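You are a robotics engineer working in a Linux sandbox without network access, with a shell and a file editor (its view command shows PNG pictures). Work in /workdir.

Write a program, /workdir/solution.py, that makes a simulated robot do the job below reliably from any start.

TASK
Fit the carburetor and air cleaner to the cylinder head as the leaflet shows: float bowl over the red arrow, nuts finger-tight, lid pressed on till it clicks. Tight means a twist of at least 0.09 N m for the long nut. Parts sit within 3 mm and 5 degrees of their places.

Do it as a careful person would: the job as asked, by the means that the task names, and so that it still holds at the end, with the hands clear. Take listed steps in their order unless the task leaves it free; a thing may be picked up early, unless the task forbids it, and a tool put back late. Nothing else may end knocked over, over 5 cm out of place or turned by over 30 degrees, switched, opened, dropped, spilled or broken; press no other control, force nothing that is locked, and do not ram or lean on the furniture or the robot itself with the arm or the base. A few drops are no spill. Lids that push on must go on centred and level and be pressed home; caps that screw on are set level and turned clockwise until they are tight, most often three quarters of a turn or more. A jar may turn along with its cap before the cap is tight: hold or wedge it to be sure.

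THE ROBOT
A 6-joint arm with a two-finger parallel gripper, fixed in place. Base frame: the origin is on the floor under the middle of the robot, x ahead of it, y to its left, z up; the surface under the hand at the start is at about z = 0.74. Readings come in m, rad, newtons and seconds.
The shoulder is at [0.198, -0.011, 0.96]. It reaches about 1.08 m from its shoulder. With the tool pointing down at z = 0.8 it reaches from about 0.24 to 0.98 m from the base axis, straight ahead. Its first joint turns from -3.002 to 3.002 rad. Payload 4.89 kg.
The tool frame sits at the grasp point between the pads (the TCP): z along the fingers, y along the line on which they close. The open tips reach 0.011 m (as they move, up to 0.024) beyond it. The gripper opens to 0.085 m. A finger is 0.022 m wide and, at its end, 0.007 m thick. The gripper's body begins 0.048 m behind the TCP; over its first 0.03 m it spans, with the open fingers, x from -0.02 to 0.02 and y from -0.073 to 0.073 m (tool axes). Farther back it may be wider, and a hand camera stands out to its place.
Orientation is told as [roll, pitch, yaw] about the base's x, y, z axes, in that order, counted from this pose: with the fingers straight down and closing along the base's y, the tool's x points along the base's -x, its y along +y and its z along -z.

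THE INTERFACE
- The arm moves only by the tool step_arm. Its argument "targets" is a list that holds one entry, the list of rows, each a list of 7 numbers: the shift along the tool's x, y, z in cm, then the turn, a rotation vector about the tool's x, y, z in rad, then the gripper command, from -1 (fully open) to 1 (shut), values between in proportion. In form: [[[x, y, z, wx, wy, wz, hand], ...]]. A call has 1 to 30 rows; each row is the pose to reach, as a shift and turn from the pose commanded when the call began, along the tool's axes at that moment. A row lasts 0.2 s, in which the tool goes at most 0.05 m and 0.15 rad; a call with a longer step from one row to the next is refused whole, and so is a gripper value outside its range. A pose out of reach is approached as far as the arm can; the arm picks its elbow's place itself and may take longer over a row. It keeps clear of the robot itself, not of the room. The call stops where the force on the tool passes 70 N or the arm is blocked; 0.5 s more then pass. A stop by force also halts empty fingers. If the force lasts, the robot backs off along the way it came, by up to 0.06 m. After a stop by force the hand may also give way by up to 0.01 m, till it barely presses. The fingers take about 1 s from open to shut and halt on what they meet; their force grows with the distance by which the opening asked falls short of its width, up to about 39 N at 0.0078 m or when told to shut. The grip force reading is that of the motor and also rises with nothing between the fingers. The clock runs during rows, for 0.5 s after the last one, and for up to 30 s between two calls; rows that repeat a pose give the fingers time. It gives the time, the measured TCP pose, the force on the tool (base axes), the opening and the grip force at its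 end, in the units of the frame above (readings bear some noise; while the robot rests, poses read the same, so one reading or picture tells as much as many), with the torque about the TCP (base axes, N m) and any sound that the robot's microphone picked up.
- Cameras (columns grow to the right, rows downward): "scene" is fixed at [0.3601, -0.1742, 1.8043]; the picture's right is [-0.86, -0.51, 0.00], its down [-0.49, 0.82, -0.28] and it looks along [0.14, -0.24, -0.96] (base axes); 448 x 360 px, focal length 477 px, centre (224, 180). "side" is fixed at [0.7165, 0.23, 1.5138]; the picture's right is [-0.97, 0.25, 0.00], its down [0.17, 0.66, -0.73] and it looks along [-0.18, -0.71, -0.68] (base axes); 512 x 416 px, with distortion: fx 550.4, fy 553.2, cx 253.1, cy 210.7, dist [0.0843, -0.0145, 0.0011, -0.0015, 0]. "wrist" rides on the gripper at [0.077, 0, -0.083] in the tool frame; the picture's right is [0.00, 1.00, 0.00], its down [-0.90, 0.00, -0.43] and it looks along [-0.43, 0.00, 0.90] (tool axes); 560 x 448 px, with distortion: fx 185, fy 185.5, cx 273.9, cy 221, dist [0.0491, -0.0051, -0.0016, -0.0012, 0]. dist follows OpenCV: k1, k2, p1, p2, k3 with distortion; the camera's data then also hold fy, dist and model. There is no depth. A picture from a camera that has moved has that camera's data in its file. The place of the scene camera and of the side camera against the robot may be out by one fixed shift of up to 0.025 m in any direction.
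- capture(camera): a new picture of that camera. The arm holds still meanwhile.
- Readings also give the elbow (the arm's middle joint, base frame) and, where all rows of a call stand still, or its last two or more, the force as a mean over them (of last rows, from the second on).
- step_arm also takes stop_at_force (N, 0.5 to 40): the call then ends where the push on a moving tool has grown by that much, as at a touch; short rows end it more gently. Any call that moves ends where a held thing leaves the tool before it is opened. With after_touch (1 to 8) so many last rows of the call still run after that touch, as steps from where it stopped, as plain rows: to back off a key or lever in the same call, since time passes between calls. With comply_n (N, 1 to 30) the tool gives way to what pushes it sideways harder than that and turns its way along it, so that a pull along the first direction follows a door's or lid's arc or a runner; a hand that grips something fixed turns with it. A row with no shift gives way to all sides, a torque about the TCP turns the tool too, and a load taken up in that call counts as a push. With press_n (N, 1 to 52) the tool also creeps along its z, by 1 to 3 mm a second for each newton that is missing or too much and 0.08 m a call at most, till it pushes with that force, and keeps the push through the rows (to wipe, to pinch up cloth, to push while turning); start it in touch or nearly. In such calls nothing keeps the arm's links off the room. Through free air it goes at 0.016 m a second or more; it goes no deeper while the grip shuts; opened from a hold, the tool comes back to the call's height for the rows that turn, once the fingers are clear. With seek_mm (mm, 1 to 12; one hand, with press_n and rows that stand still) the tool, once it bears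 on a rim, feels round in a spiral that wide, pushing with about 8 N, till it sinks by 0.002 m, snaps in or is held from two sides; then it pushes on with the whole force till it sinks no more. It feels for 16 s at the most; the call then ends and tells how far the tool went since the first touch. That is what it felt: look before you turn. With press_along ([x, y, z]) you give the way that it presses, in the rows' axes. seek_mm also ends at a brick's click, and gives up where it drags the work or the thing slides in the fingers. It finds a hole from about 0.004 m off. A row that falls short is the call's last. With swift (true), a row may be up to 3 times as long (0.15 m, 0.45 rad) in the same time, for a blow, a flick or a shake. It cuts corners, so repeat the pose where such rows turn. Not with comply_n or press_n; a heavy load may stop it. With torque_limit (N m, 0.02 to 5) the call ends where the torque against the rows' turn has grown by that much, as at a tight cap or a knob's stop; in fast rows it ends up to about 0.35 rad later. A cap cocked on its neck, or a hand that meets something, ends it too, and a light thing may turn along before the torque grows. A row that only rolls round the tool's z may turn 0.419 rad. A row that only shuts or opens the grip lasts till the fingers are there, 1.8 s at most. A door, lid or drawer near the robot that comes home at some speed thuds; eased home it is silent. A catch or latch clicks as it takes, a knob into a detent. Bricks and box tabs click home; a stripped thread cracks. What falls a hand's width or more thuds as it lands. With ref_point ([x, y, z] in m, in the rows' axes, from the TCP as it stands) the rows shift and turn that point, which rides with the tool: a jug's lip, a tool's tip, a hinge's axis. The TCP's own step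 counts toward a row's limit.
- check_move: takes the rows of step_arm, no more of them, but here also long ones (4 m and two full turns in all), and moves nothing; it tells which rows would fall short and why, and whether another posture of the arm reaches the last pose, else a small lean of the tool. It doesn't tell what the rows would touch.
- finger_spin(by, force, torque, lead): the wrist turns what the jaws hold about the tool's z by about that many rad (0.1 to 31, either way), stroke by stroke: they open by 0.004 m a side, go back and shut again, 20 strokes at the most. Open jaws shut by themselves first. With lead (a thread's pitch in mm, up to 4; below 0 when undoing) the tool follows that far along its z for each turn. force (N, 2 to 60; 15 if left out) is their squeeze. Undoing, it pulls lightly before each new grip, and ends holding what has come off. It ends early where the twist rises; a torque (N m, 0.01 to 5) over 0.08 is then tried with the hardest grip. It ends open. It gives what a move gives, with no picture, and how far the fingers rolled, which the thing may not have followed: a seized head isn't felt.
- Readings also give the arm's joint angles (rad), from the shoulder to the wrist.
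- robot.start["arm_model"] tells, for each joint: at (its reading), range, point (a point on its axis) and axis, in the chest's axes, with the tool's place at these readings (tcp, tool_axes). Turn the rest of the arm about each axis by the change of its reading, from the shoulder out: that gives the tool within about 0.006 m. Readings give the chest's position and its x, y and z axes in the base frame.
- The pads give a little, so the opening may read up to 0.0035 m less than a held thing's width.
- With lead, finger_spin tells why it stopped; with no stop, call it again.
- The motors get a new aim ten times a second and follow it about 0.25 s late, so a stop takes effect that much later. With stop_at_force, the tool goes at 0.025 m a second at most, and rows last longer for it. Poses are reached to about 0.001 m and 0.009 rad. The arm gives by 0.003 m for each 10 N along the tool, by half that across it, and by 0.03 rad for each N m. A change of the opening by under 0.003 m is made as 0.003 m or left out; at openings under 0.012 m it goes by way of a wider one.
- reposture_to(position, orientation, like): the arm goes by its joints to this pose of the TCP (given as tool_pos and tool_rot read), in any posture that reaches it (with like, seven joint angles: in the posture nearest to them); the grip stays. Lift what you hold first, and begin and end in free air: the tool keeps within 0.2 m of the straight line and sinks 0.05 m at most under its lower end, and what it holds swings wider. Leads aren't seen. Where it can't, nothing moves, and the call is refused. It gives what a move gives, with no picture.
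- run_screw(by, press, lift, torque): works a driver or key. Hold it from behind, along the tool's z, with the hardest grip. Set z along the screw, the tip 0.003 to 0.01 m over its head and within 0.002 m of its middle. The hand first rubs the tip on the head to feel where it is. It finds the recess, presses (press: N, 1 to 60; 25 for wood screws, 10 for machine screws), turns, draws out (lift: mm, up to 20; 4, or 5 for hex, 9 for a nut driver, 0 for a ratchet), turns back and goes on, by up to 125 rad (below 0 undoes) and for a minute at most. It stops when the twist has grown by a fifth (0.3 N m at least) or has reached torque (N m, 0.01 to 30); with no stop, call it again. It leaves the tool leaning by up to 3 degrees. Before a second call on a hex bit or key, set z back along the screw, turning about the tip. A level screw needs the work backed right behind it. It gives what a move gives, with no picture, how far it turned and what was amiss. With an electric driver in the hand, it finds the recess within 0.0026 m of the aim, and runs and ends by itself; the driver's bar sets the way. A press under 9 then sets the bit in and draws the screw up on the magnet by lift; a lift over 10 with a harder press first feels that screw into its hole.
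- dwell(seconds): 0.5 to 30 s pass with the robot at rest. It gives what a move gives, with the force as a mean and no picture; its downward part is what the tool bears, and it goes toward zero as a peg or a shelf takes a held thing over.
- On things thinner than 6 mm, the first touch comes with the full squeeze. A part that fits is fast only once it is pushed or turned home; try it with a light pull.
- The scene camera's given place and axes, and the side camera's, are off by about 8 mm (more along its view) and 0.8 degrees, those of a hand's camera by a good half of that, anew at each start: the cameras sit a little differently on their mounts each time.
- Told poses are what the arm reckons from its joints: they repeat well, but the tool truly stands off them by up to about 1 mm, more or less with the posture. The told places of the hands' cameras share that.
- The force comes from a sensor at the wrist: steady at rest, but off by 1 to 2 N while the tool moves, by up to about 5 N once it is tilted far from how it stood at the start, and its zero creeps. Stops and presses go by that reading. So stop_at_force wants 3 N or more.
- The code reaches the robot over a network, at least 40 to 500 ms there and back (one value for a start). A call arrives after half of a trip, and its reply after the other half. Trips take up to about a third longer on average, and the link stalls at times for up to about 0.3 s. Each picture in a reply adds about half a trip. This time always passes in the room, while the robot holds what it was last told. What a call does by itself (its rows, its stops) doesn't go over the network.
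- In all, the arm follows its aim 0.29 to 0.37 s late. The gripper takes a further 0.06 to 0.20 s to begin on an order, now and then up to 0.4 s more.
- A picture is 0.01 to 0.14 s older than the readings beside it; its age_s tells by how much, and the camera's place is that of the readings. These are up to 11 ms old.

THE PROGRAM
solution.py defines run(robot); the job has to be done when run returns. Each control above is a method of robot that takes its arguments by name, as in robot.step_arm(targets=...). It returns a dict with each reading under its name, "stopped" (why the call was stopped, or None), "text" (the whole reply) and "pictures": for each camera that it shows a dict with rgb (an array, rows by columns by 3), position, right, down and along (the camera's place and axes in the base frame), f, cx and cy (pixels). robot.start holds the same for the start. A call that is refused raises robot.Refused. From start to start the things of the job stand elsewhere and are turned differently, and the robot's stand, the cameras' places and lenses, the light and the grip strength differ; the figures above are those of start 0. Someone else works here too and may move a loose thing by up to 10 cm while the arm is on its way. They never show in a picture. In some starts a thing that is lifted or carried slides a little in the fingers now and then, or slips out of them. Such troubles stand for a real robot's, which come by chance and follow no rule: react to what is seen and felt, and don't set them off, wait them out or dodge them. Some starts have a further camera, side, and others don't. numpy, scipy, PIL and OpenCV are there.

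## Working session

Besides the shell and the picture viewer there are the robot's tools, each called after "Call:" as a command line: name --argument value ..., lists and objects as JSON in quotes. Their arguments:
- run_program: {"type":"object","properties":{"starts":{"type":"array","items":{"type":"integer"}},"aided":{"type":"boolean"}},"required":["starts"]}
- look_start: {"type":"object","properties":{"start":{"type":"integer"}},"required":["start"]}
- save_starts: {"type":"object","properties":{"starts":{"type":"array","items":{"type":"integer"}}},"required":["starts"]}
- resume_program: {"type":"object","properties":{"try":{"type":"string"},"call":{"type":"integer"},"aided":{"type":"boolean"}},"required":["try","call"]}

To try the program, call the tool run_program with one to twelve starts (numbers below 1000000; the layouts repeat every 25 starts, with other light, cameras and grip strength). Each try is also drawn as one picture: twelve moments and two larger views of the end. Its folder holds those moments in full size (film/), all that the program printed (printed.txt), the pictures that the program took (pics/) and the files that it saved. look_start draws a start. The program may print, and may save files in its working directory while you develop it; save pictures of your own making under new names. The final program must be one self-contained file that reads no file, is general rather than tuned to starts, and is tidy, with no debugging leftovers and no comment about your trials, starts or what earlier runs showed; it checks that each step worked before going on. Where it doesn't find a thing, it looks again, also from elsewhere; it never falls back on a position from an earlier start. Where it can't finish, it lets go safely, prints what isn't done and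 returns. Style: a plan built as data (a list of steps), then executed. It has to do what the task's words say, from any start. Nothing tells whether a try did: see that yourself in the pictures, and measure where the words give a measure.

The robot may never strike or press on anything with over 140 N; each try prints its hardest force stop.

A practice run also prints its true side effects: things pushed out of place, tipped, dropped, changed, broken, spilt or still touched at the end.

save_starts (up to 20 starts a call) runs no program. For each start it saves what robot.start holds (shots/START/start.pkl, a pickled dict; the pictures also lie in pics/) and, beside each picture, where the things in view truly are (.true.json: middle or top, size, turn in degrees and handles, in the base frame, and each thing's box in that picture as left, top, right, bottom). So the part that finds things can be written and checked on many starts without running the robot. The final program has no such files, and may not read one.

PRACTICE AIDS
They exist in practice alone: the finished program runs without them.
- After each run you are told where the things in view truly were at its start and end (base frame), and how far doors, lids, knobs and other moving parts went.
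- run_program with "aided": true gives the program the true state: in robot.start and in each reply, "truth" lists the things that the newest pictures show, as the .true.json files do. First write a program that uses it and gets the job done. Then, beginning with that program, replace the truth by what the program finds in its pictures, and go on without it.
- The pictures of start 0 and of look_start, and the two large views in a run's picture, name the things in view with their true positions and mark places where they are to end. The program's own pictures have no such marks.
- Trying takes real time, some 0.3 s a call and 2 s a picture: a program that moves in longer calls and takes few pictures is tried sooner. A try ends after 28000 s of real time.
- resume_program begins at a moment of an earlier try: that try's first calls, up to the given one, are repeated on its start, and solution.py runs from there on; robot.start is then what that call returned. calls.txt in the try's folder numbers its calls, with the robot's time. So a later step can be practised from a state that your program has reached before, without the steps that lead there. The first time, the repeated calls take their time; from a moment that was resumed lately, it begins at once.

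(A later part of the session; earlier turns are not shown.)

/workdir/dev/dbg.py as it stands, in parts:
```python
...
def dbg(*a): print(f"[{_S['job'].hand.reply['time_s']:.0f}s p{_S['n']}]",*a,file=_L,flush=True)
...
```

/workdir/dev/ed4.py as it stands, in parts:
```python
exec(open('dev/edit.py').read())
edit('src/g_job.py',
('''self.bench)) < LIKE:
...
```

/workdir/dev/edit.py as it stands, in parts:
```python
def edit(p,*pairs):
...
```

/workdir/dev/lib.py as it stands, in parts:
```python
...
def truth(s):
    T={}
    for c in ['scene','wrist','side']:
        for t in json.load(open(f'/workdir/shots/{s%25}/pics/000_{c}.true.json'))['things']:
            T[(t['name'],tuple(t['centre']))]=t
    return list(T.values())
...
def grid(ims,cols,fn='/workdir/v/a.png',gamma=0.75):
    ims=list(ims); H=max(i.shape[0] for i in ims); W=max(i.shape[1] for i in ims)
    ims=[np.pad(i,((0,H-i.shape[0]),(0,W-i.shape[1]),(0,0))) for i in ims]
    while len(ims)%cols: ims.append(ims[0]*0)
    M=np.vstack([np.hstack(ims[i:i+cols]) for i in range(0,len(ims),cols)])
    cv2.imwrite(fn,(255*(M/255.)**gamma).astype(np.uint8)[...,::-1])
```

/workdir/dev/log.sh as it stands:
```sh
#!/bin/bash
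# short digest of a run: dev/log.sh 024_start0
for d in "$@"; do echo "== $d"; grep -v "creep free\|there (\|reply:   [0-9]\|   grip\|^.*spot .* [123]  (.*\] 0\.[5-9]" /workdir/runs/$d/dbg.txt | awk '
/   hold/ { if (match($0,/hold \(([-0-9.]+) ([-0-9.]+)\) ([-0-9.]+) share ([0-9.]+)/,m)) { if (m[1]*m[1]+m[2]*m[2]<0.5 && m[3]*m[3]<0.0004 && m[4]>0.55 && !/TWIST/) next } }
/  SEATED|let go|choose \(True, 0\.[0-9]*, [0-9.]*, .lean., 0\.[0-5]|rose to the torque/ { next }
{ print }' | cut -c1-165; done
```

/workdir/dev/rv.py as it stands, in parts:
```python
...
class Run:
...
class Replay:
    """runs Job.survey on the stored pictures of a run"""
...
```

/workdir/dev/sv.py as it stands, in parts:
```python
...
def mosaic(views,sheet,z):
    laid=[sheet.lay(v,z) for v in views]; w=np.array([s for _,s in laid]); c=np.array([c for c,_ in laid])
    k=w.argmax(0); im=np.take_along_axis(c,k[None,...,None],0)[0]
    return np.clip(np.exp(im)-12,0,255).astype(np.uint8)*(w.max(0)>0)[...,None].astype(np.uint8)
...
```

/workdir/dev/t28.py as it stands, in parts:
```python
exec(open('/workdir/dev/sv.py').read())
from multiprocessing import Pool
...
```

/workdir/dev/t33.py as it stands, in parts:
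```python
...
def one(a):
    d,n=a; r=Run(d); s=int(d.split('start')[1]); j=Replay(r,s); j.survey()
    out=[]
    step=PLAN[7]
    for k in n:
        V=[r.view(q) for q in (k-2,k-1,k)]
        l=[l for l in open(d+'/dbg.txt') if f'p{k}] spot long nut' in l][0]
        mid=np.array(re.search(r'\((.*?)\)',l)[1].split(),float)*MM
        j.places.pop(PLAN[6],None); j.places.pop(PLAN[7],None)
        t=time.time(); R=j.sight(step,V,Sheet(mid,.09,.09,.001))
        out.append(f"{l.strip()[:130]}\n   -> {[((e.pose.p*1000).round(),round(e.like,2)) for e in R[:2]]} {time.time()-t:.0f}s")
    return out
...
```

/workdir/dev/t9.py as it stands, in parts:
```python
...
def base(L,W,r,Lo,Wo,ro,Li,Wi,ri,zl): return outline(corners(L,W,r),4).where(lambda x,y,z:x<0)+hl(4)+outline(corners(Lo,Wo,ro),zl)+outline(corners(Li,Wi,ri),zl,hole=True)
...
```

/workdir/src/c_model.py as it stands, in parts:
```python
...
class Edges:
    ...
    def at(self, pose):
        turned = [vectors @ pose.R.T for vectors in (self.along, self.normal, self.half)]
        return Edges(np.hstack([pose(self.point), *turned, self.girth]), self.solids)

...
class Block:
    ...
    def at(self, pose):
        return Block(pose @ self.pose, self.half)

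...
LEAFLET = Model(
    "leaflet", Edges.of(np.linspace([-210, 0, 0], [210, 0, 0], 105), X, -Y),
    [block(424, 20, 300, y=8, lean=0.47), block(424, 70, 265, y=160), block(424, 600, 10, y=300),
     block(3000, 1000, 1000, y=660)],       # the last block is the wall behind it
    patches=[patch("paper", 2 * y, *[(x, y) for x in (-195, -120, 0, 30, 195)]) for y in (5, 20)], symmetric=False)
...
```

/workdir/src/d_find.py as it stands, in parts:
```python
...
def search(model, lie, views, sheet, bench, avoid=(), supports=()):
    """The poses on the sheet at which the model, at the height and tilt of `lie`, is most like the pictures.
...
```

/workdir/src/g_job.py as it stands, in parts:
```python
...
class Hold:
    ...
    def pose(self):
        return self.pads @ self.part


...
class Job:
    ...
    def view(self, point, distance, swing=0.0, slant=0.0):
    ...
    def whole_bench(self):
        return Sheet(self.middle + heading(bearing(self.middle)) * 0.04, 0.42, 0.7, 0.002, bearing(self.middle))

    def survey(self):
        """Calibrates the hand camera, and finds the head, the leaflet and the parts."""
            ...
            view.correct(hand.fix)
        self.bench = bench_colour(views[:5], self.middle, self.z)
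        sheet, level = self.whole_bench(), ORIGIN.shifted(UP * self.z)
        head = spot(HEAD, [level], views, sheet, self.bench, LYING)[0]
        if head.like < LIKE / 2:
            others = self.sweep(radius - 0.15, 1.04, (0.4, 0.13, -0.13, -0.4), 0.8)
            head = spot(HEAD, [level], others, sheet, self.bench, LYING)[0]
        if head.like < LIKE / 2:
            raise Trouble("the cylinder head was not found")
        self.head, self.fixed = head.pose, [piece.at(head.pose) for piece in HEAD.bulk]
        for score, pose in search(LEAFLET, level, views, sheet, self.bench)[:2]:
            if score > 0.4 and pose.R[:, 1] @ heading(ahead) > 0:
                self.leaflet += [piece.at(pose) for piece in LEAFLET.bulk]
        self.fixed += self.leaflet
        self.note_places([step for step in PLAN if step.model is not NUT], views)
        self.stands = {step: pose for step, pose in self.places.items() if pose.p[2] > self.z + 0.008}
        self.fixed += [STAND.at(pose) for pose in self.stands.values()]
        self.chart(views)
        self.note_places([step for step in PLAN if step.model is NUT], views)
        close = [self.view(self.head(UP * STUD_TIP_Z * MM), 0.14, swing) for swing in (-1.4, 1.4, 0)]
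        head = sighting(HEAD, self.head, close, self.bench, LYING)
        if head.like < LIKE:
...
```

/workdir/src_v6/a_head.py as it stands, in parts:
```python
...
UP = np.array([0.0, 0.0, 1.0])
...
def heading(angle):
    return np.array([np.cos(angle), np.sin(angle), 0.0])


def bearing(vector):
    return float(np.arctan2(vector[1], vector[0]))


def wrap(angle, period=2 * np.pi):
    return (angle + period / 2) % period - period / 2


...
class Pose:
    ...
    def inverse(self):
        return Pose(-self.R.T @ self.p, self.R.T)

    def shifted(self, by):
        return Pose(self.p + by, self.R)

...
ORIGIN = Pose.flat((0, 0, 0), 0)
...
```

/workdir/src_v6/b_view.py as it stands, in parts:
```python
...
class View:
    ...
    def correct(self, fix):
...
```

```bash
cd /workdir; cat runs/056_start318/dbg.txt; cat dev/sv.py; dev/log.sh 056_start314 | cut -c1-170; grep -h "SEATED foam\|SEATED pleated" runs/05[56]*/dbg.txt | cut -c1-150
```

```text
[38s p9] !! TROUBLE survey there is no place to look from
exec(open('/workdir/dev/rv.py').read())
DS=pickle.load(open('/workdir/v/ds.pkl','rb'))
def load(s):
    r=Run(DS[s]); D=pickle.load(open(f'/workdir/v/sv_{s}.pkl','rb')); j=Replay(r,s)
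    j.head=Pose(*D['head']); j.z=D['z']; j.bench=D['bench']; j.middle=D['middle']; j.area=D['area']; j.hand.fix=D['fix']
    j.first_blocks=[Block(Pose(p,R),h) for p,R,h in D['first']]; j.leaflet=[Block(Pose(p,R),h) for p,R,h in D['leaflet']]
    j.overview=[r.view(n) for n in range(1,10)]
    return r,j
def mosaic(views,sheet,z):
    laid=[sheet.lay(v,z) for v in views]; w=np.array([s for _,s in laid]); c=np.array([c for c,_ in laid])
    k=w.argmax(0); im=np.take_along_axis(c,k[None,...,None],0)[0]
    return np.clip(np.exp(im)-12,0,255).astype(np.uint8)*(w.max(0)>0)[...,None].astype(np.uint8)
def cell(sheet,p): return (sheet.frame.inverse()(np.array(p))[...,:2]/sheet.step+sheet.half)
== 056_start314
[79s p12] SURVEY [ 1.984 -8.056  1.6    9.092 -0.539  2.929] 0.7392 (713.9 298.8 737.9) rv(-0.002 0.000 -1.571) 0.82 13 missing []
[104s p17]    hold (-1.5 1.0) -0.005 share 0.60 0.66 n=199 TRUE (1.0 1.2 4.1) tilt 4
[111s p18]    hold (-1.5 0.9) -0.005 share 0.60 0.69 n=199 TRUE (0.2 0.9 4.8) tilt 5
[119s p18]     creep TOUCH (0.1 0.1 151.8) -0.1 0.2 0.5 2.8
[120s p19]    hold (-1.1 0.4) -0.007 share 0.59 0.69 n=199 TWIST [ 0.7 -0.4 -2. ] TRUE (-0.2 0.7 4.0) tilt 5
[128s p19]     creep TOUCH (0.3 -0.4 152.0) 0.1 0.5 -0.5 2.5
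[130s p20]    hold (-1.0 0.2) -0.006 share 0.68 0.73 n=199 TWIST [ 0.7 -0.4 -2. ] TRUE (0.5 0.2 4.2) tilt 4
[138s p20]     creep TOUCH (0.6 0.0 152.0) 0.3 0.4 0.1 2.7
[140s p21]    hold (-0.9 0.1) -0.007 share 0.72 0.72 n=199 TWIST [ 0.7 -0.4 -2.1] TRUE (0.2 0.2 3.5) tilt 4
[150s p21]     creep TOUCH (-0.5 -0.6 149.4) -0.4 -1.3 -0.3 -0.3 2.2 5.1
[152s p22]    hold (-0.3 -1.0) -0.084 share 0.59 0.72 n=199 TWIST [ 1.4 -4.8 -1.9] TRUE (0.3 -0.4 3.1) tilt 6
[159s p22]     creep TOUCH (-0.5 1.3 153.6) 0.2 0.8 3.3
[161s p23]    hold (-0.1 -1.1) -0.088 share 0.74 0.75 n=199 TWIST [ 1.4 -5.  -1.9] TRUE (0.6 -0.6 2.9) tilt 4
[170s p23]     reply: stopped in row 2: touch as was asked; the co   (0.1 -1.4 150.9) [1.4, -0.3, 0.9] 0.0608
[170s p23]     creep TOUCH (0.1 -1.4 150.9) 0.0 0.0 0.9 0.3 0.6
[172s p24]    hold (-0.0 -1.3) -0.088 share 0.75 0.76 n=199 TWIST [ 1.4 -5.  -1.9] TRUE (0.0 -0.6 2.5) tilt 4
[180s p24]     reply: stopped in row 3: touch as was asked; the co   (0.9 0.5 154.0) [1.4, -0.4, 1.6] 0.0608
[180s p24]     creep TOUCH (0.9 0.5 154.0) 0.1 0.4 2.0 1.0
[182s p25]    hold (-0.0 -1.3) -0.088 share 0.74 0.74 n=199 TWIST [ 1.4 -5.  -1.9] TRUE (0.1 -1.4 2.3) tilt 4
[190s p25]     creep TOUCH (-0.7 -1.0 150.8) -0.6 -0.1 0.1 -0.1 3.3
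[192s p26]    hold (0.1 -1.4) -0.089 share 0.73 0.78 n=199 TWIST [ 1.4 -5.1 -1.9] TRUE (0.4 -1.0 2.9) tilt 4
[200s p26]     reply: stopped in row 3: touch as was asked; the co   (1.2 -1.1 154.0) [2.0, 0.1, 1.0] 0.0608
[200s p26]     creep TOUCH (1.2 -1.1 154.0) 0.4 0.5 2.2 0.4
[202s p27]    hold (0.1 -1.5) -0.089 share 0.74 0.76 n=199 TWIST [ 1.4 -5.1 -1.9] TRUE (0.3 -1.3 3.0) tilt 4
[209s p27]     creep TOUCH (-0.6 1.2 154.0) 0.7 1.0 2.4
[211s p28]    hold (0.1 -1.4) -0.089 share 0.74 0.79 n=199 TWIST [ 1.4 -5.1 -1.9] TRUE (0.5 -0.8 2.8) tilt 4
[217s p28]     creep TOUCH (1.9 0.0 153.9) 0.5 0.5 3.2
[219s p29]    hold (0.1 -1.5) -0.088 share 0.71 0.75 n=199 TWIST [ 1.4 -5.  -1.9] TRUE (0.1 -1.1 2.9) tilt 4
[227s p29]     creep TOUCH (-1.9 0.1 153.0) -0.5 -0.6 0.9 4.0
[228s p30]    hold (0.1 -1.5) -0.087 share 0.75 0.77 n=199 TWIST [ 1.4 -5.  -1.9] TRUE (0.4 -1.3 2.3) tilt 4
[235s p30]     creep TOUCH (0.2 1.7 154.1) -0.9 -0.1 2.4
[237s p31]    hold (0.1 -1.5) -0.086 share 0.70 0.71 n=199 TWIST [ 1.4 -4.9 -1.8] TRUE (0.4 -1.4 1.8) tilt 4
[246s p31]     reply: stopped in row 2: touch as was asked; the co   (0.0 -1.8 151.0) [1.6, -0.1, 0.8] 0.0608
[246s p31]     creep TOUCH (0.0 -1.8 151.0) 0.3 -0.1 0.3 0.5 0.7
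[246s p31] !! TROUBLE set_on it does not go on
[246s p31]   recover port gasket held (713.9 298.6 901.1)
[250s p31]   free place (768.8 478.9 753.3) rv(-0.000 0.000 -1.995)
[268s p31]     reply: stopped in row 2: touch as was asked; the co   (-179.9 54.4 15.4) [2.1, -1.0, 1.6] 0.0608
[268s p31]     creep TOUCH (-179.9 54.4 15.4) -0.2 -0.5 0.6
[292s p34] spot port gasket 3 FALLEN (768.9 477.8 752.8) [-1 -0 62] 0.95 w24.7 /7.9 8s TRUE (770 479 755) y62 t0
[325s p37] spot port gasket 4 FALLEN (769.0 477.8 753.0) [0 -0 -118] 0.90 w33.1 /15.2 17s TRUE (770 479 755) y62 t0
[528s p59]     creep TOUCH (0.2 -0.4 135.6) -0.8 2.3
[535s p60]     creep TOUCH (0.1 -0.5 135.3) 0.6 4.2
[542s p61]     creep TOUCH (0.2 -0.1 135.1) -0.3 2.6
[692s p79]    hold (0.4 0.2) -0.007 share 0.70 0.80 n=202 TWIST [-0.2 -0.4  1.8] TRUE (-0.5 1.6 2.1) tilt 1
[752s p86]     reply: stopped in row 6: the held thing left the to thud  (91.1 -112.4 157.8) [1.5, -1.0, 0.7] 0.0472
[752s p86] !! TROUBLE move it slipped in the fingers
[752s p86]   recover air cleaner base held (601.8 207.6 922.4)
[774s p89] spot air cleaner base 3 FALLEN (485.7 135.2 738.5) [-0 0 105] 0.76 w27.7 /22.2 31s TRUE (487 136 746) y-75 t0
[828s p92] spot air cleaner base 4 FALLEN (485.8 135.4 738.7) [-0 0 105] 0.74 w38.4 /27.6 40s TRUE (487 136 746) y-75 t0
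[980s p105]     reply: stopped in row 7: the held thing left the to   (327.3 70.6 53.3) [1.1, -0.3, -0.1] 0.0056
[980s p105] !! TROUBLE move it slipped in the fingers
[980s p105]   recover long nut held (779.4 -46.6 812.5)
[1068s p113]     reply: stopped in row 2: touch as was asked; the co   (-21.9 0.3 148.1) [1.5, -0.7, 1.7] 0.0136
[1068s p113]     creep TOUCH (-21.9 0.3 148.1) -0.1 0.5 -0.3 0.5 0.4 0.1
[1356s p125]     creep TOUCH (21.1 0.0 148.0) -0.4 -0.7 -0.5 -0.5 -0.8 2.7
[1594s p135]     creep TOUCH (1.3 -0.0 148.8) -0.2 -0.6 -0.2 2.5
[1610s p136]     creep TOUCH (0.8 0.2 141.7) 2.3
[1610s p137]    hold (0.6 0.6) -0.018 share 0.80 0.80 n=132 TRUE (-2.1 1.0 15.9) tilt 0
[1647s p142]     reply: stopped in row 7: the held thing left the to   (797.2 64.2 763.1) [1.0, 0.6, 5.6] 0.0384
[1649s p144]    hold (-2.1 6.8) -0.010 share 0.37 0.73 n=125 TRUE (0.9 -1.6 11.9) tilt 0
[1658s p145]    hold (-1.9 7.0) -0.015 share 0.60 0.60 n=125 TRUE (0.9 0.9 12.7) tilt 0
[1669s p146]    hold (-1.9 6.9) -0.016 share 0.71 0.71 n=125 TRUE (0.6 0.7 11.7) tilt 1
[1753s p157]     reply: stopped in row 4: touch as was asked; the co   (714.4 298.1 947.5) [1.8, -0.4, 2.0] 0.0301
[1756s p157]     reply:  snap  (714.3 298.3 946.2) [-1.6, -0.2, 20.6] 0.0304
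[1782s p151]   SEATED pleated filter (-1.2 -0.8 141.6) rv(-0.001 0.004 -0.004) 0.80 TRUE (715 351 895) y-90 t0
[1854s p161]   SEATED foam pad (-1.2 0.1 169.7) rv(-0.010 -0.011 -3.136) 0.86 TRUE (716 351 913) y90 t0
[1686s p130]   SEATED pleated filter (0.5 -0.4 141.5) rv(-0.005 -0.002 -0.001) 0.76 TRUE (615 349 895) y90 t0
[1754s p139]   SEATED foam pad (0.8 -0.1 168.8) rv(-0.000 0.001 -0.010) 0.77 TRUE (615 349 913) y89 t0
[1270s p95]   SEATED pleated filter (1.3 1.1 141.1) rv(0.006 0.006 0.000) 0.81 TRUE (718 -295 895) y-135 t0
[1342s p104]   SEATED foam pad (1.7 1.2 169.7) rv(0.006 -0.001 0.002) 0.83 TRUE (717 -296 913) y45 t0
[1248s p106]   SEATED pleated filter (-0.0 1.0 141.1) rv(0.003 -0.032 3.136) 0.75 TRUE (471 471 895) y135 t0
[1405s p124]   SEATED foam pad (-0.5 1.0 170.7) rv(-0.010 -0.021 3.140) 0.69 TRUE (471 472 913) y135 t0
[1218s p96]   SEATED pleated filter (1.3 0.7 141.3) rv(-0.004 -0.001 -0.001) 0.89 TRUE (566 398 895) y90 t0
[1286s p105]   SEATED foam pad (1.0 0.4 169.2) rv(0.001 -0.001 -3.139) 0.87 TRUE (565 398 913) y90 t0
[1477s p120]   SEATED pleated filter (-0.8 0.3 140.7) rv(0.002 -0.028 3.139) 0.74 TRUE (683 -470 895) y45 t0
[1546s p129]   SEATED foam pad (0.3 0.2 169.4) rv(0.014 0.002 0.004) 0.74 TRUE (683 -471 913) y45 t0
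[1309s p99]   SEATED pleated filter (-1.0 0.2 141.0) rv(-0.016 0.005 -0.014) 0.75 TRUE (565 -199 895) y89 t0
[1480s p117]   SEATED foam pad (-1.0 1.2 169.0) rv(-0.001 -0.015 3.123) 0.85 TRUE (566 -199 913) y89 t0
[1330s p102]   SEATED pleated filter (-0.8 -0.2 141.0) rv(0.008 0.030 -3.129) 0.73 TRUE (565 1 895) y-89 t0
[1395s p111]   SEATED foam pad (-0.6 -0.7 169.4) rv(0.006 -0.003 0.023) 0.63 TRUE (564 0 913) y-89 t0
[1217s p97]   SEATED pleated filter (-1.2 -0.1 141.0) rv(0.029 0.006 0.000) 0.76 TRUE (683 -399 895) y45 t0
[1298s p108]   SEATED foam pad (-1.3 -0.2 169.1) rv(0.003 0.004 0.002) 0.74 TRUE (684 -398 913) y45 t0
[2075s p165]   SEATED pleated filter (0.5 -0.2 139.9) rv(0.005 0.008 0.000) 0.82 TRUE (715 349 895) y90 t0
[2135s p174]   SEATED foam pad (0.3 -0.3 168.4) rv(-0.000 0.003 3.141) 0.80 TRUE (715 349 913) y90 t0
[1675s p141]   SEATED pleated filter (1.6 0.2 142.4) rv(0.010 -0.006 -0.011) 0.77 TRUE (646 -295 895) y45 t0
[1769s p153]   SEATED foam pad (1.6 -0.2 170.0) rv(-0.011 -0.023 3.127) 0.75 TRUE (645 -295 913) y-135 t0
[1102s p96]   SEATED pleated filter (0.4 0.1 141.3) rv(0.006 0.003 3.137) 0.78 TRUE (717 -294 895) y-135 t0
[1159s p105]   SEATED foam pad (0.6 -0.1 169.8) rv(0.003 0.016 3.141) 0.83 TRUE (717 -294 913) y45 t0
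[1139s p95]   SEATED pleated filter (0.7 0.2 140.4) rv(-0.008 0.040 -3.141) 0.77 TRUE (576 -364 895) y-135 t0
[1198s p104]   SEATED foam pad (0.6 -0.0 169.4) rv(-0.000 -0.014 3.140) 0.71 TRUE (576 -365 913) y45 t0
[1240s p101]   SEATED pleated filter (0.6 0.6 140.8) rv(0.005 -0.018 3.137) 0.76 TRUE (766 199 895) y90 t0
[1298s p110]   SEATED foam pad (0.0 -0.2 169.0) rv(0.000 -0.001 -3.141) 0.73 TRUE (765 199 913) y-90 t0
[1967s p142]   SEATED pleated filter (-0.6 0.3 140.2) rv(-0.005 0.022 -3.132) 0.74 TRUE (615 150 895) y-89 t0
[2040s p151]   SEATED foam pad (-0.5 0.0 168.2) rv(0.001 0.003 -3.134) 0.70 TRUE (615 150 913) y90 t0
[1322s p105]   SEATED pleated filter (-0.6 0.6 140.6) rv(-0.005 0.001 -3.138) 0.80 TRUE (666 150 895) y90 t0
[1384s p114]   SEATED foam pad (-0.1 0.6 168.8) rv(0.000 -0.005 -3.139) 0.77 TRUE (665 149 913) y-90 t0
[1150s p101]   SEATED pleated filter (-0.1 -0.3 141.1) rv(0.035 0.006 0.010) 0.83 TRUE (682 -399 895) y-135 t0
[1208s p110]   SEATED foam pad (-0.3 -0.6 169.4) rv(-0.002 0.005 -3.132) 0.79 TRUE (682 -399 913) y45 t0
[1430s p106]   SEATED pleated filter (0.3 1.0 141.2) rv(0.027 0.004 -0.011) 0.80 TRUE (647 -294 895) y45 t0
[1503s p115]   SEATED foam pad (1.3 -0.1 170.3) rv(0.001 -0.002 -0.009) 0.72 TRUE (646 -295 913) y-135 t0
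[1104s p95]   SEATED pleated filter (0.3 -0.0 142.2) rv(0.001 -0.007 -0.005) 0.79 TRUE (647 -294 895) y45 t0
[1161s p104]   SEATED foam pad (-0.2 0.4 168.7) rv(0.018 -0.022 -0.006) 0.70 TRUE (645 -295 913) y-135 t0
[1624s p139]   SEATED pleated filter (1.3 0.2 141.3) rv(0.001 -0.001 0.002) 0.89 TRUE (715 299 895) y-90 t0
[1683s p148]   SEATED foam pad (1.2 -0.4 168.8) rv(0.012 -0.010 0.003) 0.73 TRUE (714 297 913) y-90 t0
[1475s p117]   SEATED pleated filter (0.0 0.2 140.7) rv(0.005 -0.004 -0.002) 0.76 TRUE (541 -471 895) y45 t0
[1653s p136]   SEATED foam pad (0.4 0.1 169.1) rv(0.007 -0.004 0.005) 0.77 TRUE (541 -471 913) y45 t0
```

View /workdir/runs/056_start318/film.png

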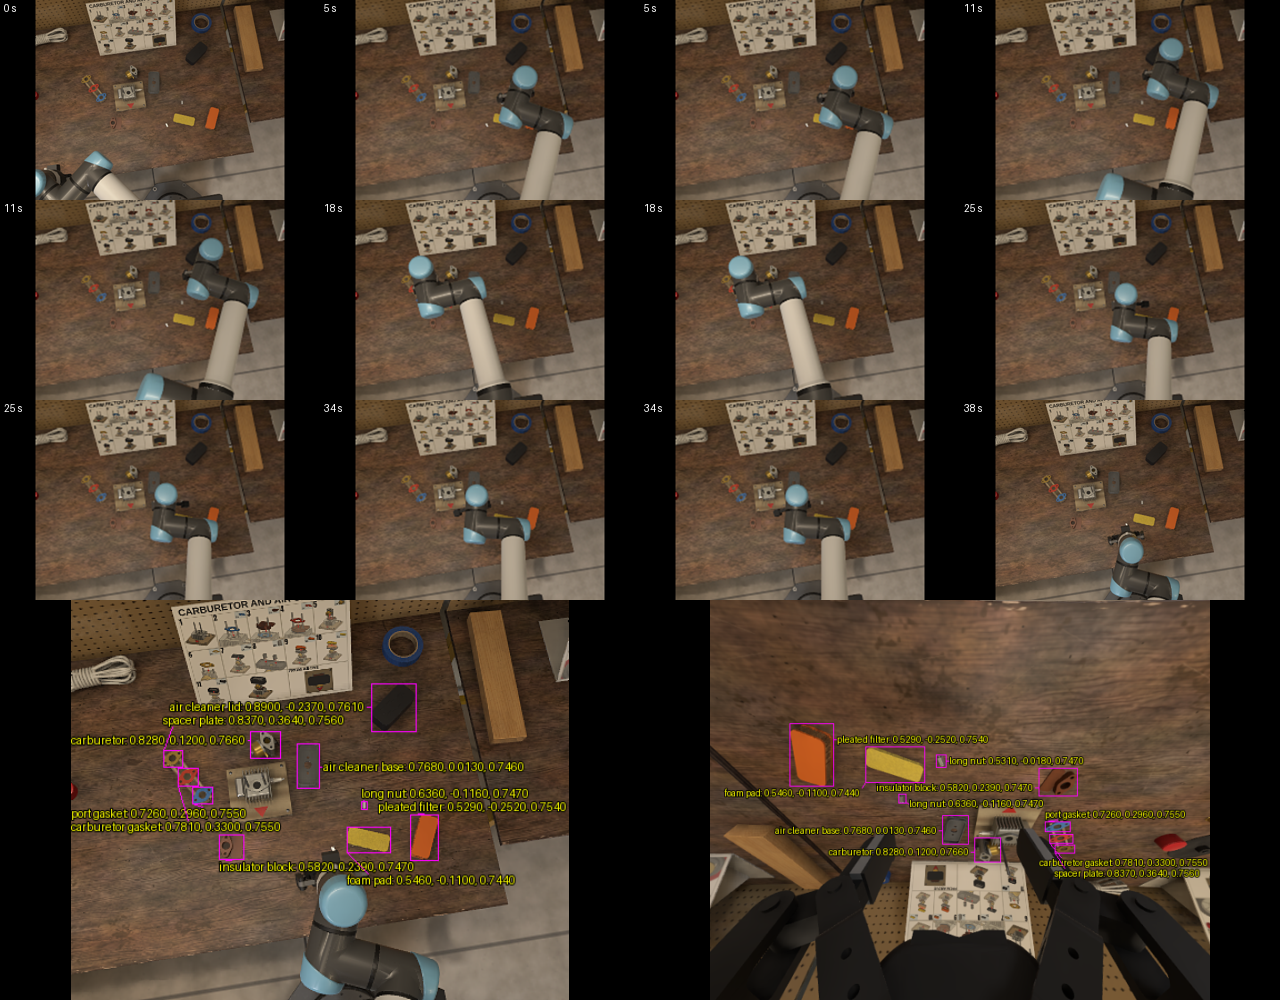

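```bash
cd /workdir && cat > dev/t34.py <<'EOF'
exec(open('/workdir/dev/sv.py').read())
r=Run('/workdir/runs/056_start318'); j=Replay(r,318)
try: j.survey()
except Exception as e: print('ERR',repr(e))
print('fix',j.hand.fix,j.z,'head',j.head.p,j.head.yaw,len(j.leaflet))
for s,p in j.places.items(): print(s.model.name,p.p,round(np.degrees(p.yaw)))
V=[r.view(n) for n in range(1,10)]
for v in V: v.correct(j.hand.fix)
for sc,p in search(LEAFLET,ORIGIN.shifted(UP*j.z),V,j.whole_bench(),j.bench): print('leaflet',sc,p.p,np.degrees(p.yaw))
print([t for t in truth(18) if 'leaflet' in t['name']])
grid([mosaic(V,j.whole_bench(),j.z)],1)
EOF
export OMP_NUM_THREADS=1 OPENBLAS_NUM_THREADS=1; python3 dev/t34.py; grep -h "leaflet" -o -E "carburetor leaflet middle[^;]*" runs/*start18/printed.txt | head
```

```text
ERR Trouble('there is no place to look from')
fix [-0.0022  0.0001  0.0024 -0.0003  0.0045 -0.0051] 0.7400653962804323 head [0.7163 0.1497 0.7396] -1.5715203344190747 8
port gasket [0.7264 0.2964 0.7545] 121
insulator block [0.585  0.2513 0.7396] 170
carburetor gasket [0.7819 0.3302 0.7545] 121
carburetor [0.8362 0.1095 0.7395] -157
spacer plate [0.8374 0.3642 0.7551] 122
air cleaner base [0.769  0.0132 0.7396] 171
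pleated filter [ 0.5299 -0.2518  0.7397] 154
foam pad [ 0.5469 -0.1099  0.7401] 68
air cleaner lid [ 0.8909 -0.2371  0.7397] 129
long nut [ 0.458  -0.3018  0.7401] 0
leaflet 0.7939230684126899 [0.9661 0.0715 0.7401] -89.99245878791099
leaflet 0.6202021645504994 [0.3315 0.053  0.7401] -89.99245878791099
leaflet 0.5761689115589381 [ 0.3323 -0.0971  0.7401] 90.00754986351103
leaflet 0.5704981075913225 [0.9661 0.0715 0.7401] 90.00754986351103
[]grep: carburetor leaflet middle[^;]*: No such file or directory
```

View /workdir/v/a.png

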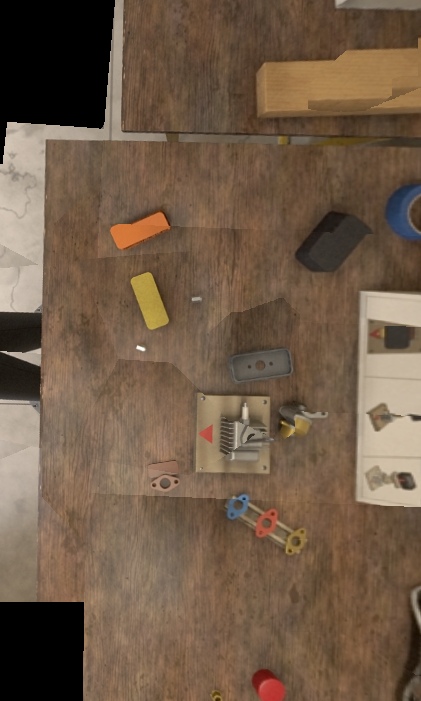

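```bash
cd /workdir && cat > dev/t35.py <<'EOF'
exec(open('/workdir/dev/sv.py').read())
from multiprocessing import Pool
def one(d):
    try: r=Run(d)
    except Exception as e: return None
    if len(r.D['pics'])<9 or r.bench is None: return None
    s=int(d.split('start')[1]); j=Replay(r,s); j.z=r.z
    V=[r.view(n) for n in range(1,10)]
    T=[t for p in r.D['pics'] for t in p[3] if 'leaflet' in t['name']]
    H=[t for p in r.D['pics'] for t in p[3] if 'head' in t['name']]
    head=r.head.p if r.head else np.array([.716,.15,.74])
    out=f'{d[-12:]} '
    for sc,p in search(LEAFLET,ORIGIN.shifted(UP*j.z),V,j.whole_bench(),r.bench):
        if sc>.3 and p.R[:,1]@heading(bearing(j.middle))>0:
            t=(p.inverse()(np.array(T[0]['centre']))[:2]*1000).round() if T else ''
            out+=f"| {sc:.2f} T{t} dyaw {np.degrees(wrap(p.yaw-np.radians(T[0]['yaw']))) if T else 0:.0f} head y{p.inverse()(head)[1]:.2f} "
    return out
with Pool(2) as p: print('\n'.join(filter(None,p.map(one,sorted(glob.glob('/workdir/runs/05[0-6]*')),1))))
EOF
export OMP_NUM_THREADS=1 OPENBLAS_NUM_THREADS=1; time python3 dev/t35.py
```

```text
/050_start11 | 0.87 T[-0. 93.] dyaw -0 head y-0.25 
/050_start12 | 0.83 T[ 5. 92.] dyaw 0 head y-0.25 
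s/050_start7 | 0.78 T[-1. 93.] dyaw -1 head y-0.26 
s/050_start9 | 0.86 T[ 5. 92.] dyaw 0 head y-0.25 
/051_start13 | 0.79 T[ 4. 93.] dyaw 0 head y-0.25 
/051_start14 | 0.81 T[ 3. 94.] dyaw -1 head y-0.26 
/051_start15 | 0.74 T[-1. 91.] dyaw -0 head y-0.21 
/051_start16 | 0.77 T[-1. 91.] dyaw -0 head y-0.25 
/051_start17 | 0.75 T[ 3. 94.] dyaw 0 head y-0.25 
/051_start18 | 0.77 T[-1. 91.] dyaw 0 head y-0.25 | 0.46 T[ -9. 727.] dyaw 0 head y0.38 
/052_start19 | 0.72 T[ 1. 93.] dyaw 0 head y-0.25 
/052_start20 | 0.80 T[ 2. 93.] dyaw 0 head y-0.22 
/052_start21 | 0.87 T[-2. 95.] dyaw 1 head y-0.25 
/052_start22 | 0.85 T[ 0. 92.] dyaw 0 head y-0.23 
s/053_start0 | 0.86 T[ 6. 92.] dyaw 0 head y-0.25 
s/053_start1 | 0.80 T[-2. 93.] dyaw 0 head y-0.26 
s/053_start2 | 0.81 T[-3. 94.] dyaw 0 head y-0.24 | 0.55 T[150. 724.] dyaw -3 head y0.38 
/053_start22 | 0.85 T[-0. 92.] dyaw -0 head y-0.23 
/053_start23 | 0.84 T[ 2. 93.] dyaw 0 head y-0.25 
/053_start24 | 0.86 T[-1. 92.] dyaw 0 head y-0.25 | 0.45 T[-285.  729.] dyaw 0 head y0.38 
s/054_start4 | 0.89 T[ 3. 94.] dyaw 1 head y-0.22 
055_start206 | 0.81 T[ 6. 92.] dyaw -0 head y-0.25 
055_start208 | 0.84 T[ 0. 91.] dyaw -0 head y-0.25 
055_start210 | 0.85 T[ 0. 94.] dyaw -0 head y-0.25 | 0.43 T[152. 725.] dyaw -0 head y0.38 
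055_start211 | 0.86 T[ 4. 93.] dyaw -0 head y-0.25 
055_start213 | 0.77 T[ 0. 93.] dyaw 0 head y-0.25 
055_start216 | 0.83 T[ 1. 92.] dyaw -0 head y-0.25 
055_start217 | 0.73 T[-0. 92.] dyaw -0 head y-0.25 
055_start219 | 0.72 T[ 4. 90.] dyaw 0 head y-0.25 
055_start221 | 0.83 T[-2. 93.] dyaw 1 head y-0.25 
/055_start24 | 0.86 T[-1. 92.] dyaw 0 head y-0.25 | 0.36 T[-274.  729.] dyaw 0 head y0.38 
s/055_start3 | 0.83 T[ 3. 93.] dyaw -0 head y-0.18 
s/055_start5 | 0.66 T[ 1. 92.] dyaw 0 head y-0.25 
056_start213 | 0.77 T[ 0. 93.] dyaw 0 head y-0.25 | 0.49 T[ 31. 721.] dyaw 2 head y0.38 
056_start219 | 0.72 T[ 4. 90.] dyaw 0 head y-0.25 
056_start300 | 0.87 T[ 3. 93.] dyaw 0 head y-0.25 
056_start301 | 0.81 T[-0. 93.] dyaw 0 head y-0.26 
056_start302 | 0.86 T[ 4. 93.] dyaw 0 head y-0.24 | 0.41 T[125. 723.] dyaw -3 head y0.38 | 0.38 T[115. 723.] dyaw -3 head y0.38 
056_start304 | 0.85 T[ 1. 90.] dyaw 0 head y-0.22 
056_start307 | 0.80 T[-0. 95.] dyaw -0 head y-0.25 
056_start309 | 0.83 T[ 3. 91.] dyaw 0 head y-0.25 
056_start312 | 0.88 T[ 3. 92.] dyaw 0 head y-0.25 | 0.52 T[133. 721.] dyaw 4 head y0.38 | 0.48 T[ 79. 720.] dyaw 4 head y0.38 
056_start314 | 0.81 T[-1. 94.] dyaw -0 head y-0.26 
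056_start315 | 0.83 T[ 1. 91.] dyaw -0 head y-0.21 | 0.66 T[-289.  689.] dyaw 4 head y0.38 
real	3m35.567s
user	7m0.390s
sys	0m3.220s
```

```bash
cd /workdir && cat > /tmp/e.py <<'EOF'
exec(open('/workdir/dev/edit.py').read())
edit('src/g_job.py',
(('''        for score, pose in search(LEAFLET''','''        self.fixed += self.leaflet'''),'''        for score, pose in search(LEAFLET, level, views, sheet, self.bench):
            behind_head = pose.R[:, 1] @ heading(ahead) > 0 and pose.inverse()(self.head.p)[1] < -0.08
            if score > 0.4 and behind_head and not self.leaflet:
                self.leaflet = [piece.at(pose) for piece in LEAFLET.bulk]
'''))
EOF
python3 /tmp/e.py; cat > dev/t36.py <<'EOF'
exec(open('/workdir/dev/rv.py').read())
import re
rows=[]
for d in sorted(glob.glob('/workdir/runs/05[0-9]*')):
    txt=open(d+'/dbg.txt').read()
    if 'SEATED air cleaner lid' not in txt: continue
    r=Run(d); last={}; 
    for p in r.D['pics']:
        for t in p[3]:
            if t['name']!='long nut': last[t['name']]=t
        n=[t for t in p[3] if t['name']=='long nut' and t['centre'][2]>.885]
        if len(n)==2: nuts=n
    H=last.get('cylinder head')
    axis=np.mean([last[k]['centre'] for k in ('port gasket','carburetor gasket','spacer plate','air cleaner base')]+[t['centre'] for t in nuts],0)
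    f=lambda k:((np.array(last[k]['centre'])-axis)@r.head.R*1000)[:2]
    m=[l for l in txt.splitlines() if ' SEATED foam' in l][-1]; meas=np.array(re.search(r'\((.*?)\)',m)[1].split(),float)
    lg=txt[:txt.rindex(m)].splitlines(); lg=[l for l in lg if 'let go' in l][-1]; rel=np.array(re.search(r'\((.*?)\)',lg)[1].split(),float); base=np.array(re.search(r'base \((.*?)\)',lg)[1].split(),float)
    ho=[l for l in txt[:txt.rindex(m)].splitlines() if ' hold ' in l][-1]
    rows.append((*f('foam pad'),*f('pleated filter'),*meas[:2],*base[:2],*rel[:2]))
    print(d[-10:],'foam',f('foam pad').round(1),'filt',f('pleated filter').round(1),'meas',meas[:2],'base',base[:2],'rel',rel,ho[ho.index('hold'):][:22],ho[ho.index('TRUE'):][5:24] if 'TRUE' in ho else '')
A=np.array(rows); print(A.mean(0),A.std(0)); print(np.corrcoef(A.T[[0,2,4,6,8]]).round(2))
EOF
python3 dev/t36.py | sed 's/  */ /g'
```

```text
50_start11 foam [ 0.7 -1. ] filt [ 0.7 -0.9] meas [ 0.4 -1. ] base [ 0.2 -0.8] rel [ 0.2 -0.8 169.4] hold (-0.1 1.1) -0.004 (-2.0 0.3 4.7) tilt
50_start12 foam [1.7 0. ] filt [ 1. -0.7] meas [1.2 0.4] base [0.8 0. ] rel [ 1.1 0.3 169.2] hold (-0.1 1.0) -0.004 (-0.1 -0.7 4.8) til
050_start7 foam [ 0.6 -0.1] filt [1.3 0.6] meas [0.3 0.2] base [0.7 0.1] rel [ 0.5 0.4 169.4] hold (-0.2 1.1) 0.001 (0.9 0.7 3.6) tilt 
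050_start9 foam [-0. -0.2] filt [-0. -0.2] meas [-0.8 -0.8] base [-0.3 -0.1] rel [ -0.8 -0.4 169.2] hold (0.1 1.1) -0.009 (1.7 0.1 4.3) tilt 
51_start13 foam [0.1 0.4] filt [ 0.8 -0.4] meas [-0.2 0.1] base [ 0.6 -0.3] rel [ -0.1 -0.3 169.9] hold (0.6 3.3) 0.016 s (-0.3 1.5 4.1) tilt
51_start14 foam [0.1 0.2] filt [-0.9 0.2] meas [-0.5 -0.5] base [-0.4 -0.5] rel [ -1. -0.4 169.3] hold (-0.1 1.4) -0.006 (0.4 -0.3 3.9) tilt
51_start15 foam [-0.2 0. ] filt [-0.1 0. ] meas [-0.4 -0.9] base [-0.4 -0.8] rel [ -0.6 -1.1 169.3] hold (-0.0 1.2) -0.002 (0.8 0.4 3.7) tilt 
51_start16 foam [ 0.1 -0.1] filt [-0.9 -0.2] meas [-0.2 -0.5] base [-0.4 -0.5] rel [ -0.3 -0.5 169.7] hold (0.0 0.8) 0.000 s (0.4 1.5 3.0) tilt 
51_start17 foam [0. 1.] filt [0.8 0.3] meas [-0.2 0.4] base [-0.3 0.4] rel [ -0.3 0.6 169. ] hold (-0.1 1.3) 0.001 (-0.1 1.6 5.0) tilt
51_start18 foam [ 0.7 -0. ] filt [ 0.7 -0.1] meas [0.6 0.3] base [ 0.8 -0. ] rel [ 1. 0.2 169.5] hold (0.0 1.2) -0.001 (-0.4 -1.0 4.6) til
52_start19 foam [-0.7 -0.3] filt [ 0.7 -0.3] meas [ 0.4 -0.2] base [ 0.2 -0.1] rel [ 0.5 -0.1 169.6] hold (-0.0 0.9) -0.001 (1.7 -0.5 3.9) tilt
52_start20 foam [-0.1 0. ] filt [-0.1 0. ] meas [-0.2 -0.6] base [-0.2 0. ] rel [ -0.4 -0. 168.6] hold (-0.1 1.3) -0.002 (-1.4 0.1 4.6) tilt
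52_start21 foam [0.2 0. ] filt [ 1.3 -0. ] meas [ 0.2 -0.9] base [ 0.4 -0.2] rel [ 0.1 -0.2 169.3] hold (-0.1 1.2) -0.003 (-0.6 -1.0 5.3) til
053_start0 foam [ 0.2 -0.2] filt [-0.5 0.5] meas [-0.3 -0.2] base [-0. -0.1] rel [ -0.4 -0.1 169. ] hold (-0.1 1.2) -0.001 (-1.1 0.9 4.1) tilt
053_start1 foam [ 0.3 -0.2] filt [ 0.3 -1.2] meas [ 0.6 -0.2] base [ 0.8 -0.5] rel [ 1.1 -0.3 170.2] hold (0.1 0.7) -0.005 (0.7 0.6 3.8) tilt 
053_start2 foam [1.6 0.9] filt [0.6 0.9] meas [1.8 0.7] base [0.7 0.7] rel [ 0.8 0.8 168.9] hold (0.0 1.2) -0.006 (0.7 0.0 4.8) tilt 
53_start22 foam [ 0.3 -0.2] filt [1. 0.4] meas [ 0.5 -0.2] base [0.4 0.1] rel [ 1. 0.3 169.7] hold (0.9 3.1) 0.021 s (1.5 1.0 3.3) tilt 
53_start23 foam [0.7 0.6] filt [ 1.4 -0.2] meas [0.5 0.3] base [0.6 0.1] rel [ 0.5 0.4 169.3] hold (-0.1 1.2) -0.006 (1.1 0.0 5.0) tilt 
054_start4 foam [ 0.5 -0.1] filt [ 0.5 -1.2] meas [ 0.4 -0.3] base [ 0.2 -0.5] rel [ 0.7 -0.4 169.5] hold (-0.1 1.0) -0.008 (-0.8 -1.1 4.1) til
5_start206 foam [-1.4 1.1] filt [-1.4 0. ] meas [-1.2 0.1] base [-0.5 0. ] rel [ -0.7 0.5 169.9] hold (0.2 4.1) 0.018 s (-0.4 -0.5 4.0) til
5_start208 foam [ 0.8 -0.2] filt [ 0.8 -0.2] meas [ 0.8 -0.1] base [ 0.3 -0.2] rel [ 0.3 0.1 168.6] hold (-0.6 8.5) -0.039 (0.6 -1.3 5.9) tilt
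5_start210 foam [2.2 1.2] filt [0.8 1.1] meas [1.7 1.2] base [0.8 0.4] rel [ 1.9 1. 169.4] hold (0.7 1.2) -0.011 (-1.8 0.5 5.7) tilt
5_start211 foam [-0.5 1.7] filt [0.2 1. ] meas [-0.5 1. ] base [-0.1 0.8] rel [ 0.3 1. 169. ] hold (-0.1 1.5) -0.008 (-0.1 0.7 4.8) tilt
5_start216 foam [ 1.2 -0.1] filt [1.3 0.9] meas [1. 0.4] base [0.9 0.4] rel [ 0.9 0.3 168.6] hold (-0.4 2.4) -0.026 (0.5 1.6 6.5) tilt 
5_start217 foam [-0. 0.7] filt [-0.7 -0. ] meas [0.3 0.2] base [-0.2 0.3] rel [ -0.2 0.3 169.3] hold (-0.1 1.3) -0.001 (1.2 0.3 4.3) tilt 
5_start221 foam [-0.8 0.7] filt [-0.8 -0.3] meas [-1. 1.2] base [-0.3 0.2] rel [ -0.5 0.7 169.2] hold (-0.2 1.2) -0.004 (-0.7 -0.3 4.3) til
55_start24 foam [ 0.1 -1.2] filt [-0.9 -0.3] meas [-0.6 -0.7] base [-0.7 -0.6] rel [ -0.8 -0.8 169.3] hold (-0.1 1.2) -0.002 (0.7 -1.2 3.9) tilt
055_start3 foam [-1.9 -0.3] filt [-0.5 -0.3] meas [-1.3 -0.2] base [-0.7 -0.2] rel [ -0.5 -0.1 169.8] hold (-0.0 0.9) -0.005 (0.5 0.9 4.1) tilt 
055_start5 foam [0.5 0. ] filt [0.5 0. ] meas [ 0.3 -0.3] base [-0.1 -0.5] rel [ -0. -0.4 169.1] hold (-0.1 1.4) -0.009 (-0.9 -0.2 4.5) til
6_start213 foam [ 2.2 -0.2] filt [1.5 0.5] meas [ 1.6 -0.2] base [ 0.8 -0.1] rel [ 1.4 -0.6 169. ] hold (-0.0 1.4) -0.010 (0.1 -0.3 4.6) tilt
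6_start219 foam [0.6 0.1] filt [0.7 0.1] meas [ 0.6 -0.1] base [0.2 0.2] rel [ 0.8 0.2 169.5] hold (-0.0 1.4) -0.005 (-0.4 1.0 4.1) tilt
6_start300 foam [0.7 0.3] filt [-0. -0.4] meas [ 0.6 -0. ] base [ 0.4 -0.4] rel [ 0.9 -0. 169.3] hold (-0.0 1.0) 0.001 (0.4 -0.9 3.4) tilt
6_start301 foam [0.3 0. ] filt [0.3 1. ] meas [ 0. -0.2] base [ 0.1 -0.1] rel [ -0. -0.1 169.7] hold (-0.1 1.0) -0.002 (-1.4 -0.1 3.5) til
6_start302 foam [-0.6 -0.1] filt [-0.5 -0.1] meas [-0.5 0. ] base [-0.3 -0.4] rel [ 0. 0. 169.] hold (0.0 1.1) -0.006 (-0.1 0.7 3.7) tilt
6_start304 foam [0.7 0.2] filt [-0.2 1.1] meas [-0.1 0.6] base [-0.2 0.3] rel [ 0. 0.7 169.9] hold (0.1 0.9) -0.005 (-0.8 2.1 2.8) tilt
6_start307 foam [-0. -0.7] filt [-0. -0.7] meas [-0.3 -0.6] base [ 0. -0.7] rel [ -0.2 -0.5 169.7] hold (-0.1 0.9) -0.008 (0.2 -0.9 4.7) tilt
6_start309 foam [1.6 0.4] filt [0.2 0.3] meas [ 1.3 -0.1] base [0.5 0.5] rel [ 0.9 0.4 169.6] hold (0.3 1.2) -0.008 (0.8 0.4 4.6) tilt 
6_start312 foam [ 2.2 -0.5] filt [0.1 0.2] meas [-0.2 0.4] base [ 0.3 -0.2] rel [ 0.1 0. 167.7] hold (-1.9 8.4) -0.015 (1.4 -1.2 11.9) til
6_start314 foam [ 2.9 -1.1] filt [ 0.9 -0. ] meas [ 1.2 -0.4] base [ 0.7 -0.2] rel [ 1.3 -0.8 169.4] hold (-1.9 6.9) -0.016 (0.6 0.7 11.7) tilt
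6_start315 foam [0.5 0.4] filt [0.5 0.4] meas [0.4 0.1] base [-0.3 0.2] rel [ 0.1 0.9 169.2] hold (-0.0 1.2) -0.003 (-0.4 -0.8 4.3) til
[ 0.4485 0.0754 0.279 0.0488 0.205 -0.04 0.15 -0.0825 0.24 0.03 ] [0.9562 0.582 0.7192 0.5653 0.7506 0.5295 0.4658 0.3859 0.6855 0.5202]
[[1. 0.55 0.81 0.71 0.69]
 [0.55 1. 0.7 0.79 0.7 ]
 [0.81 0.7 1. 0.82 0.87]
 [0.71 0.79 0.82 1. 0.86]
 [0.69 0.7 0.87 0.86 1. ]]
```

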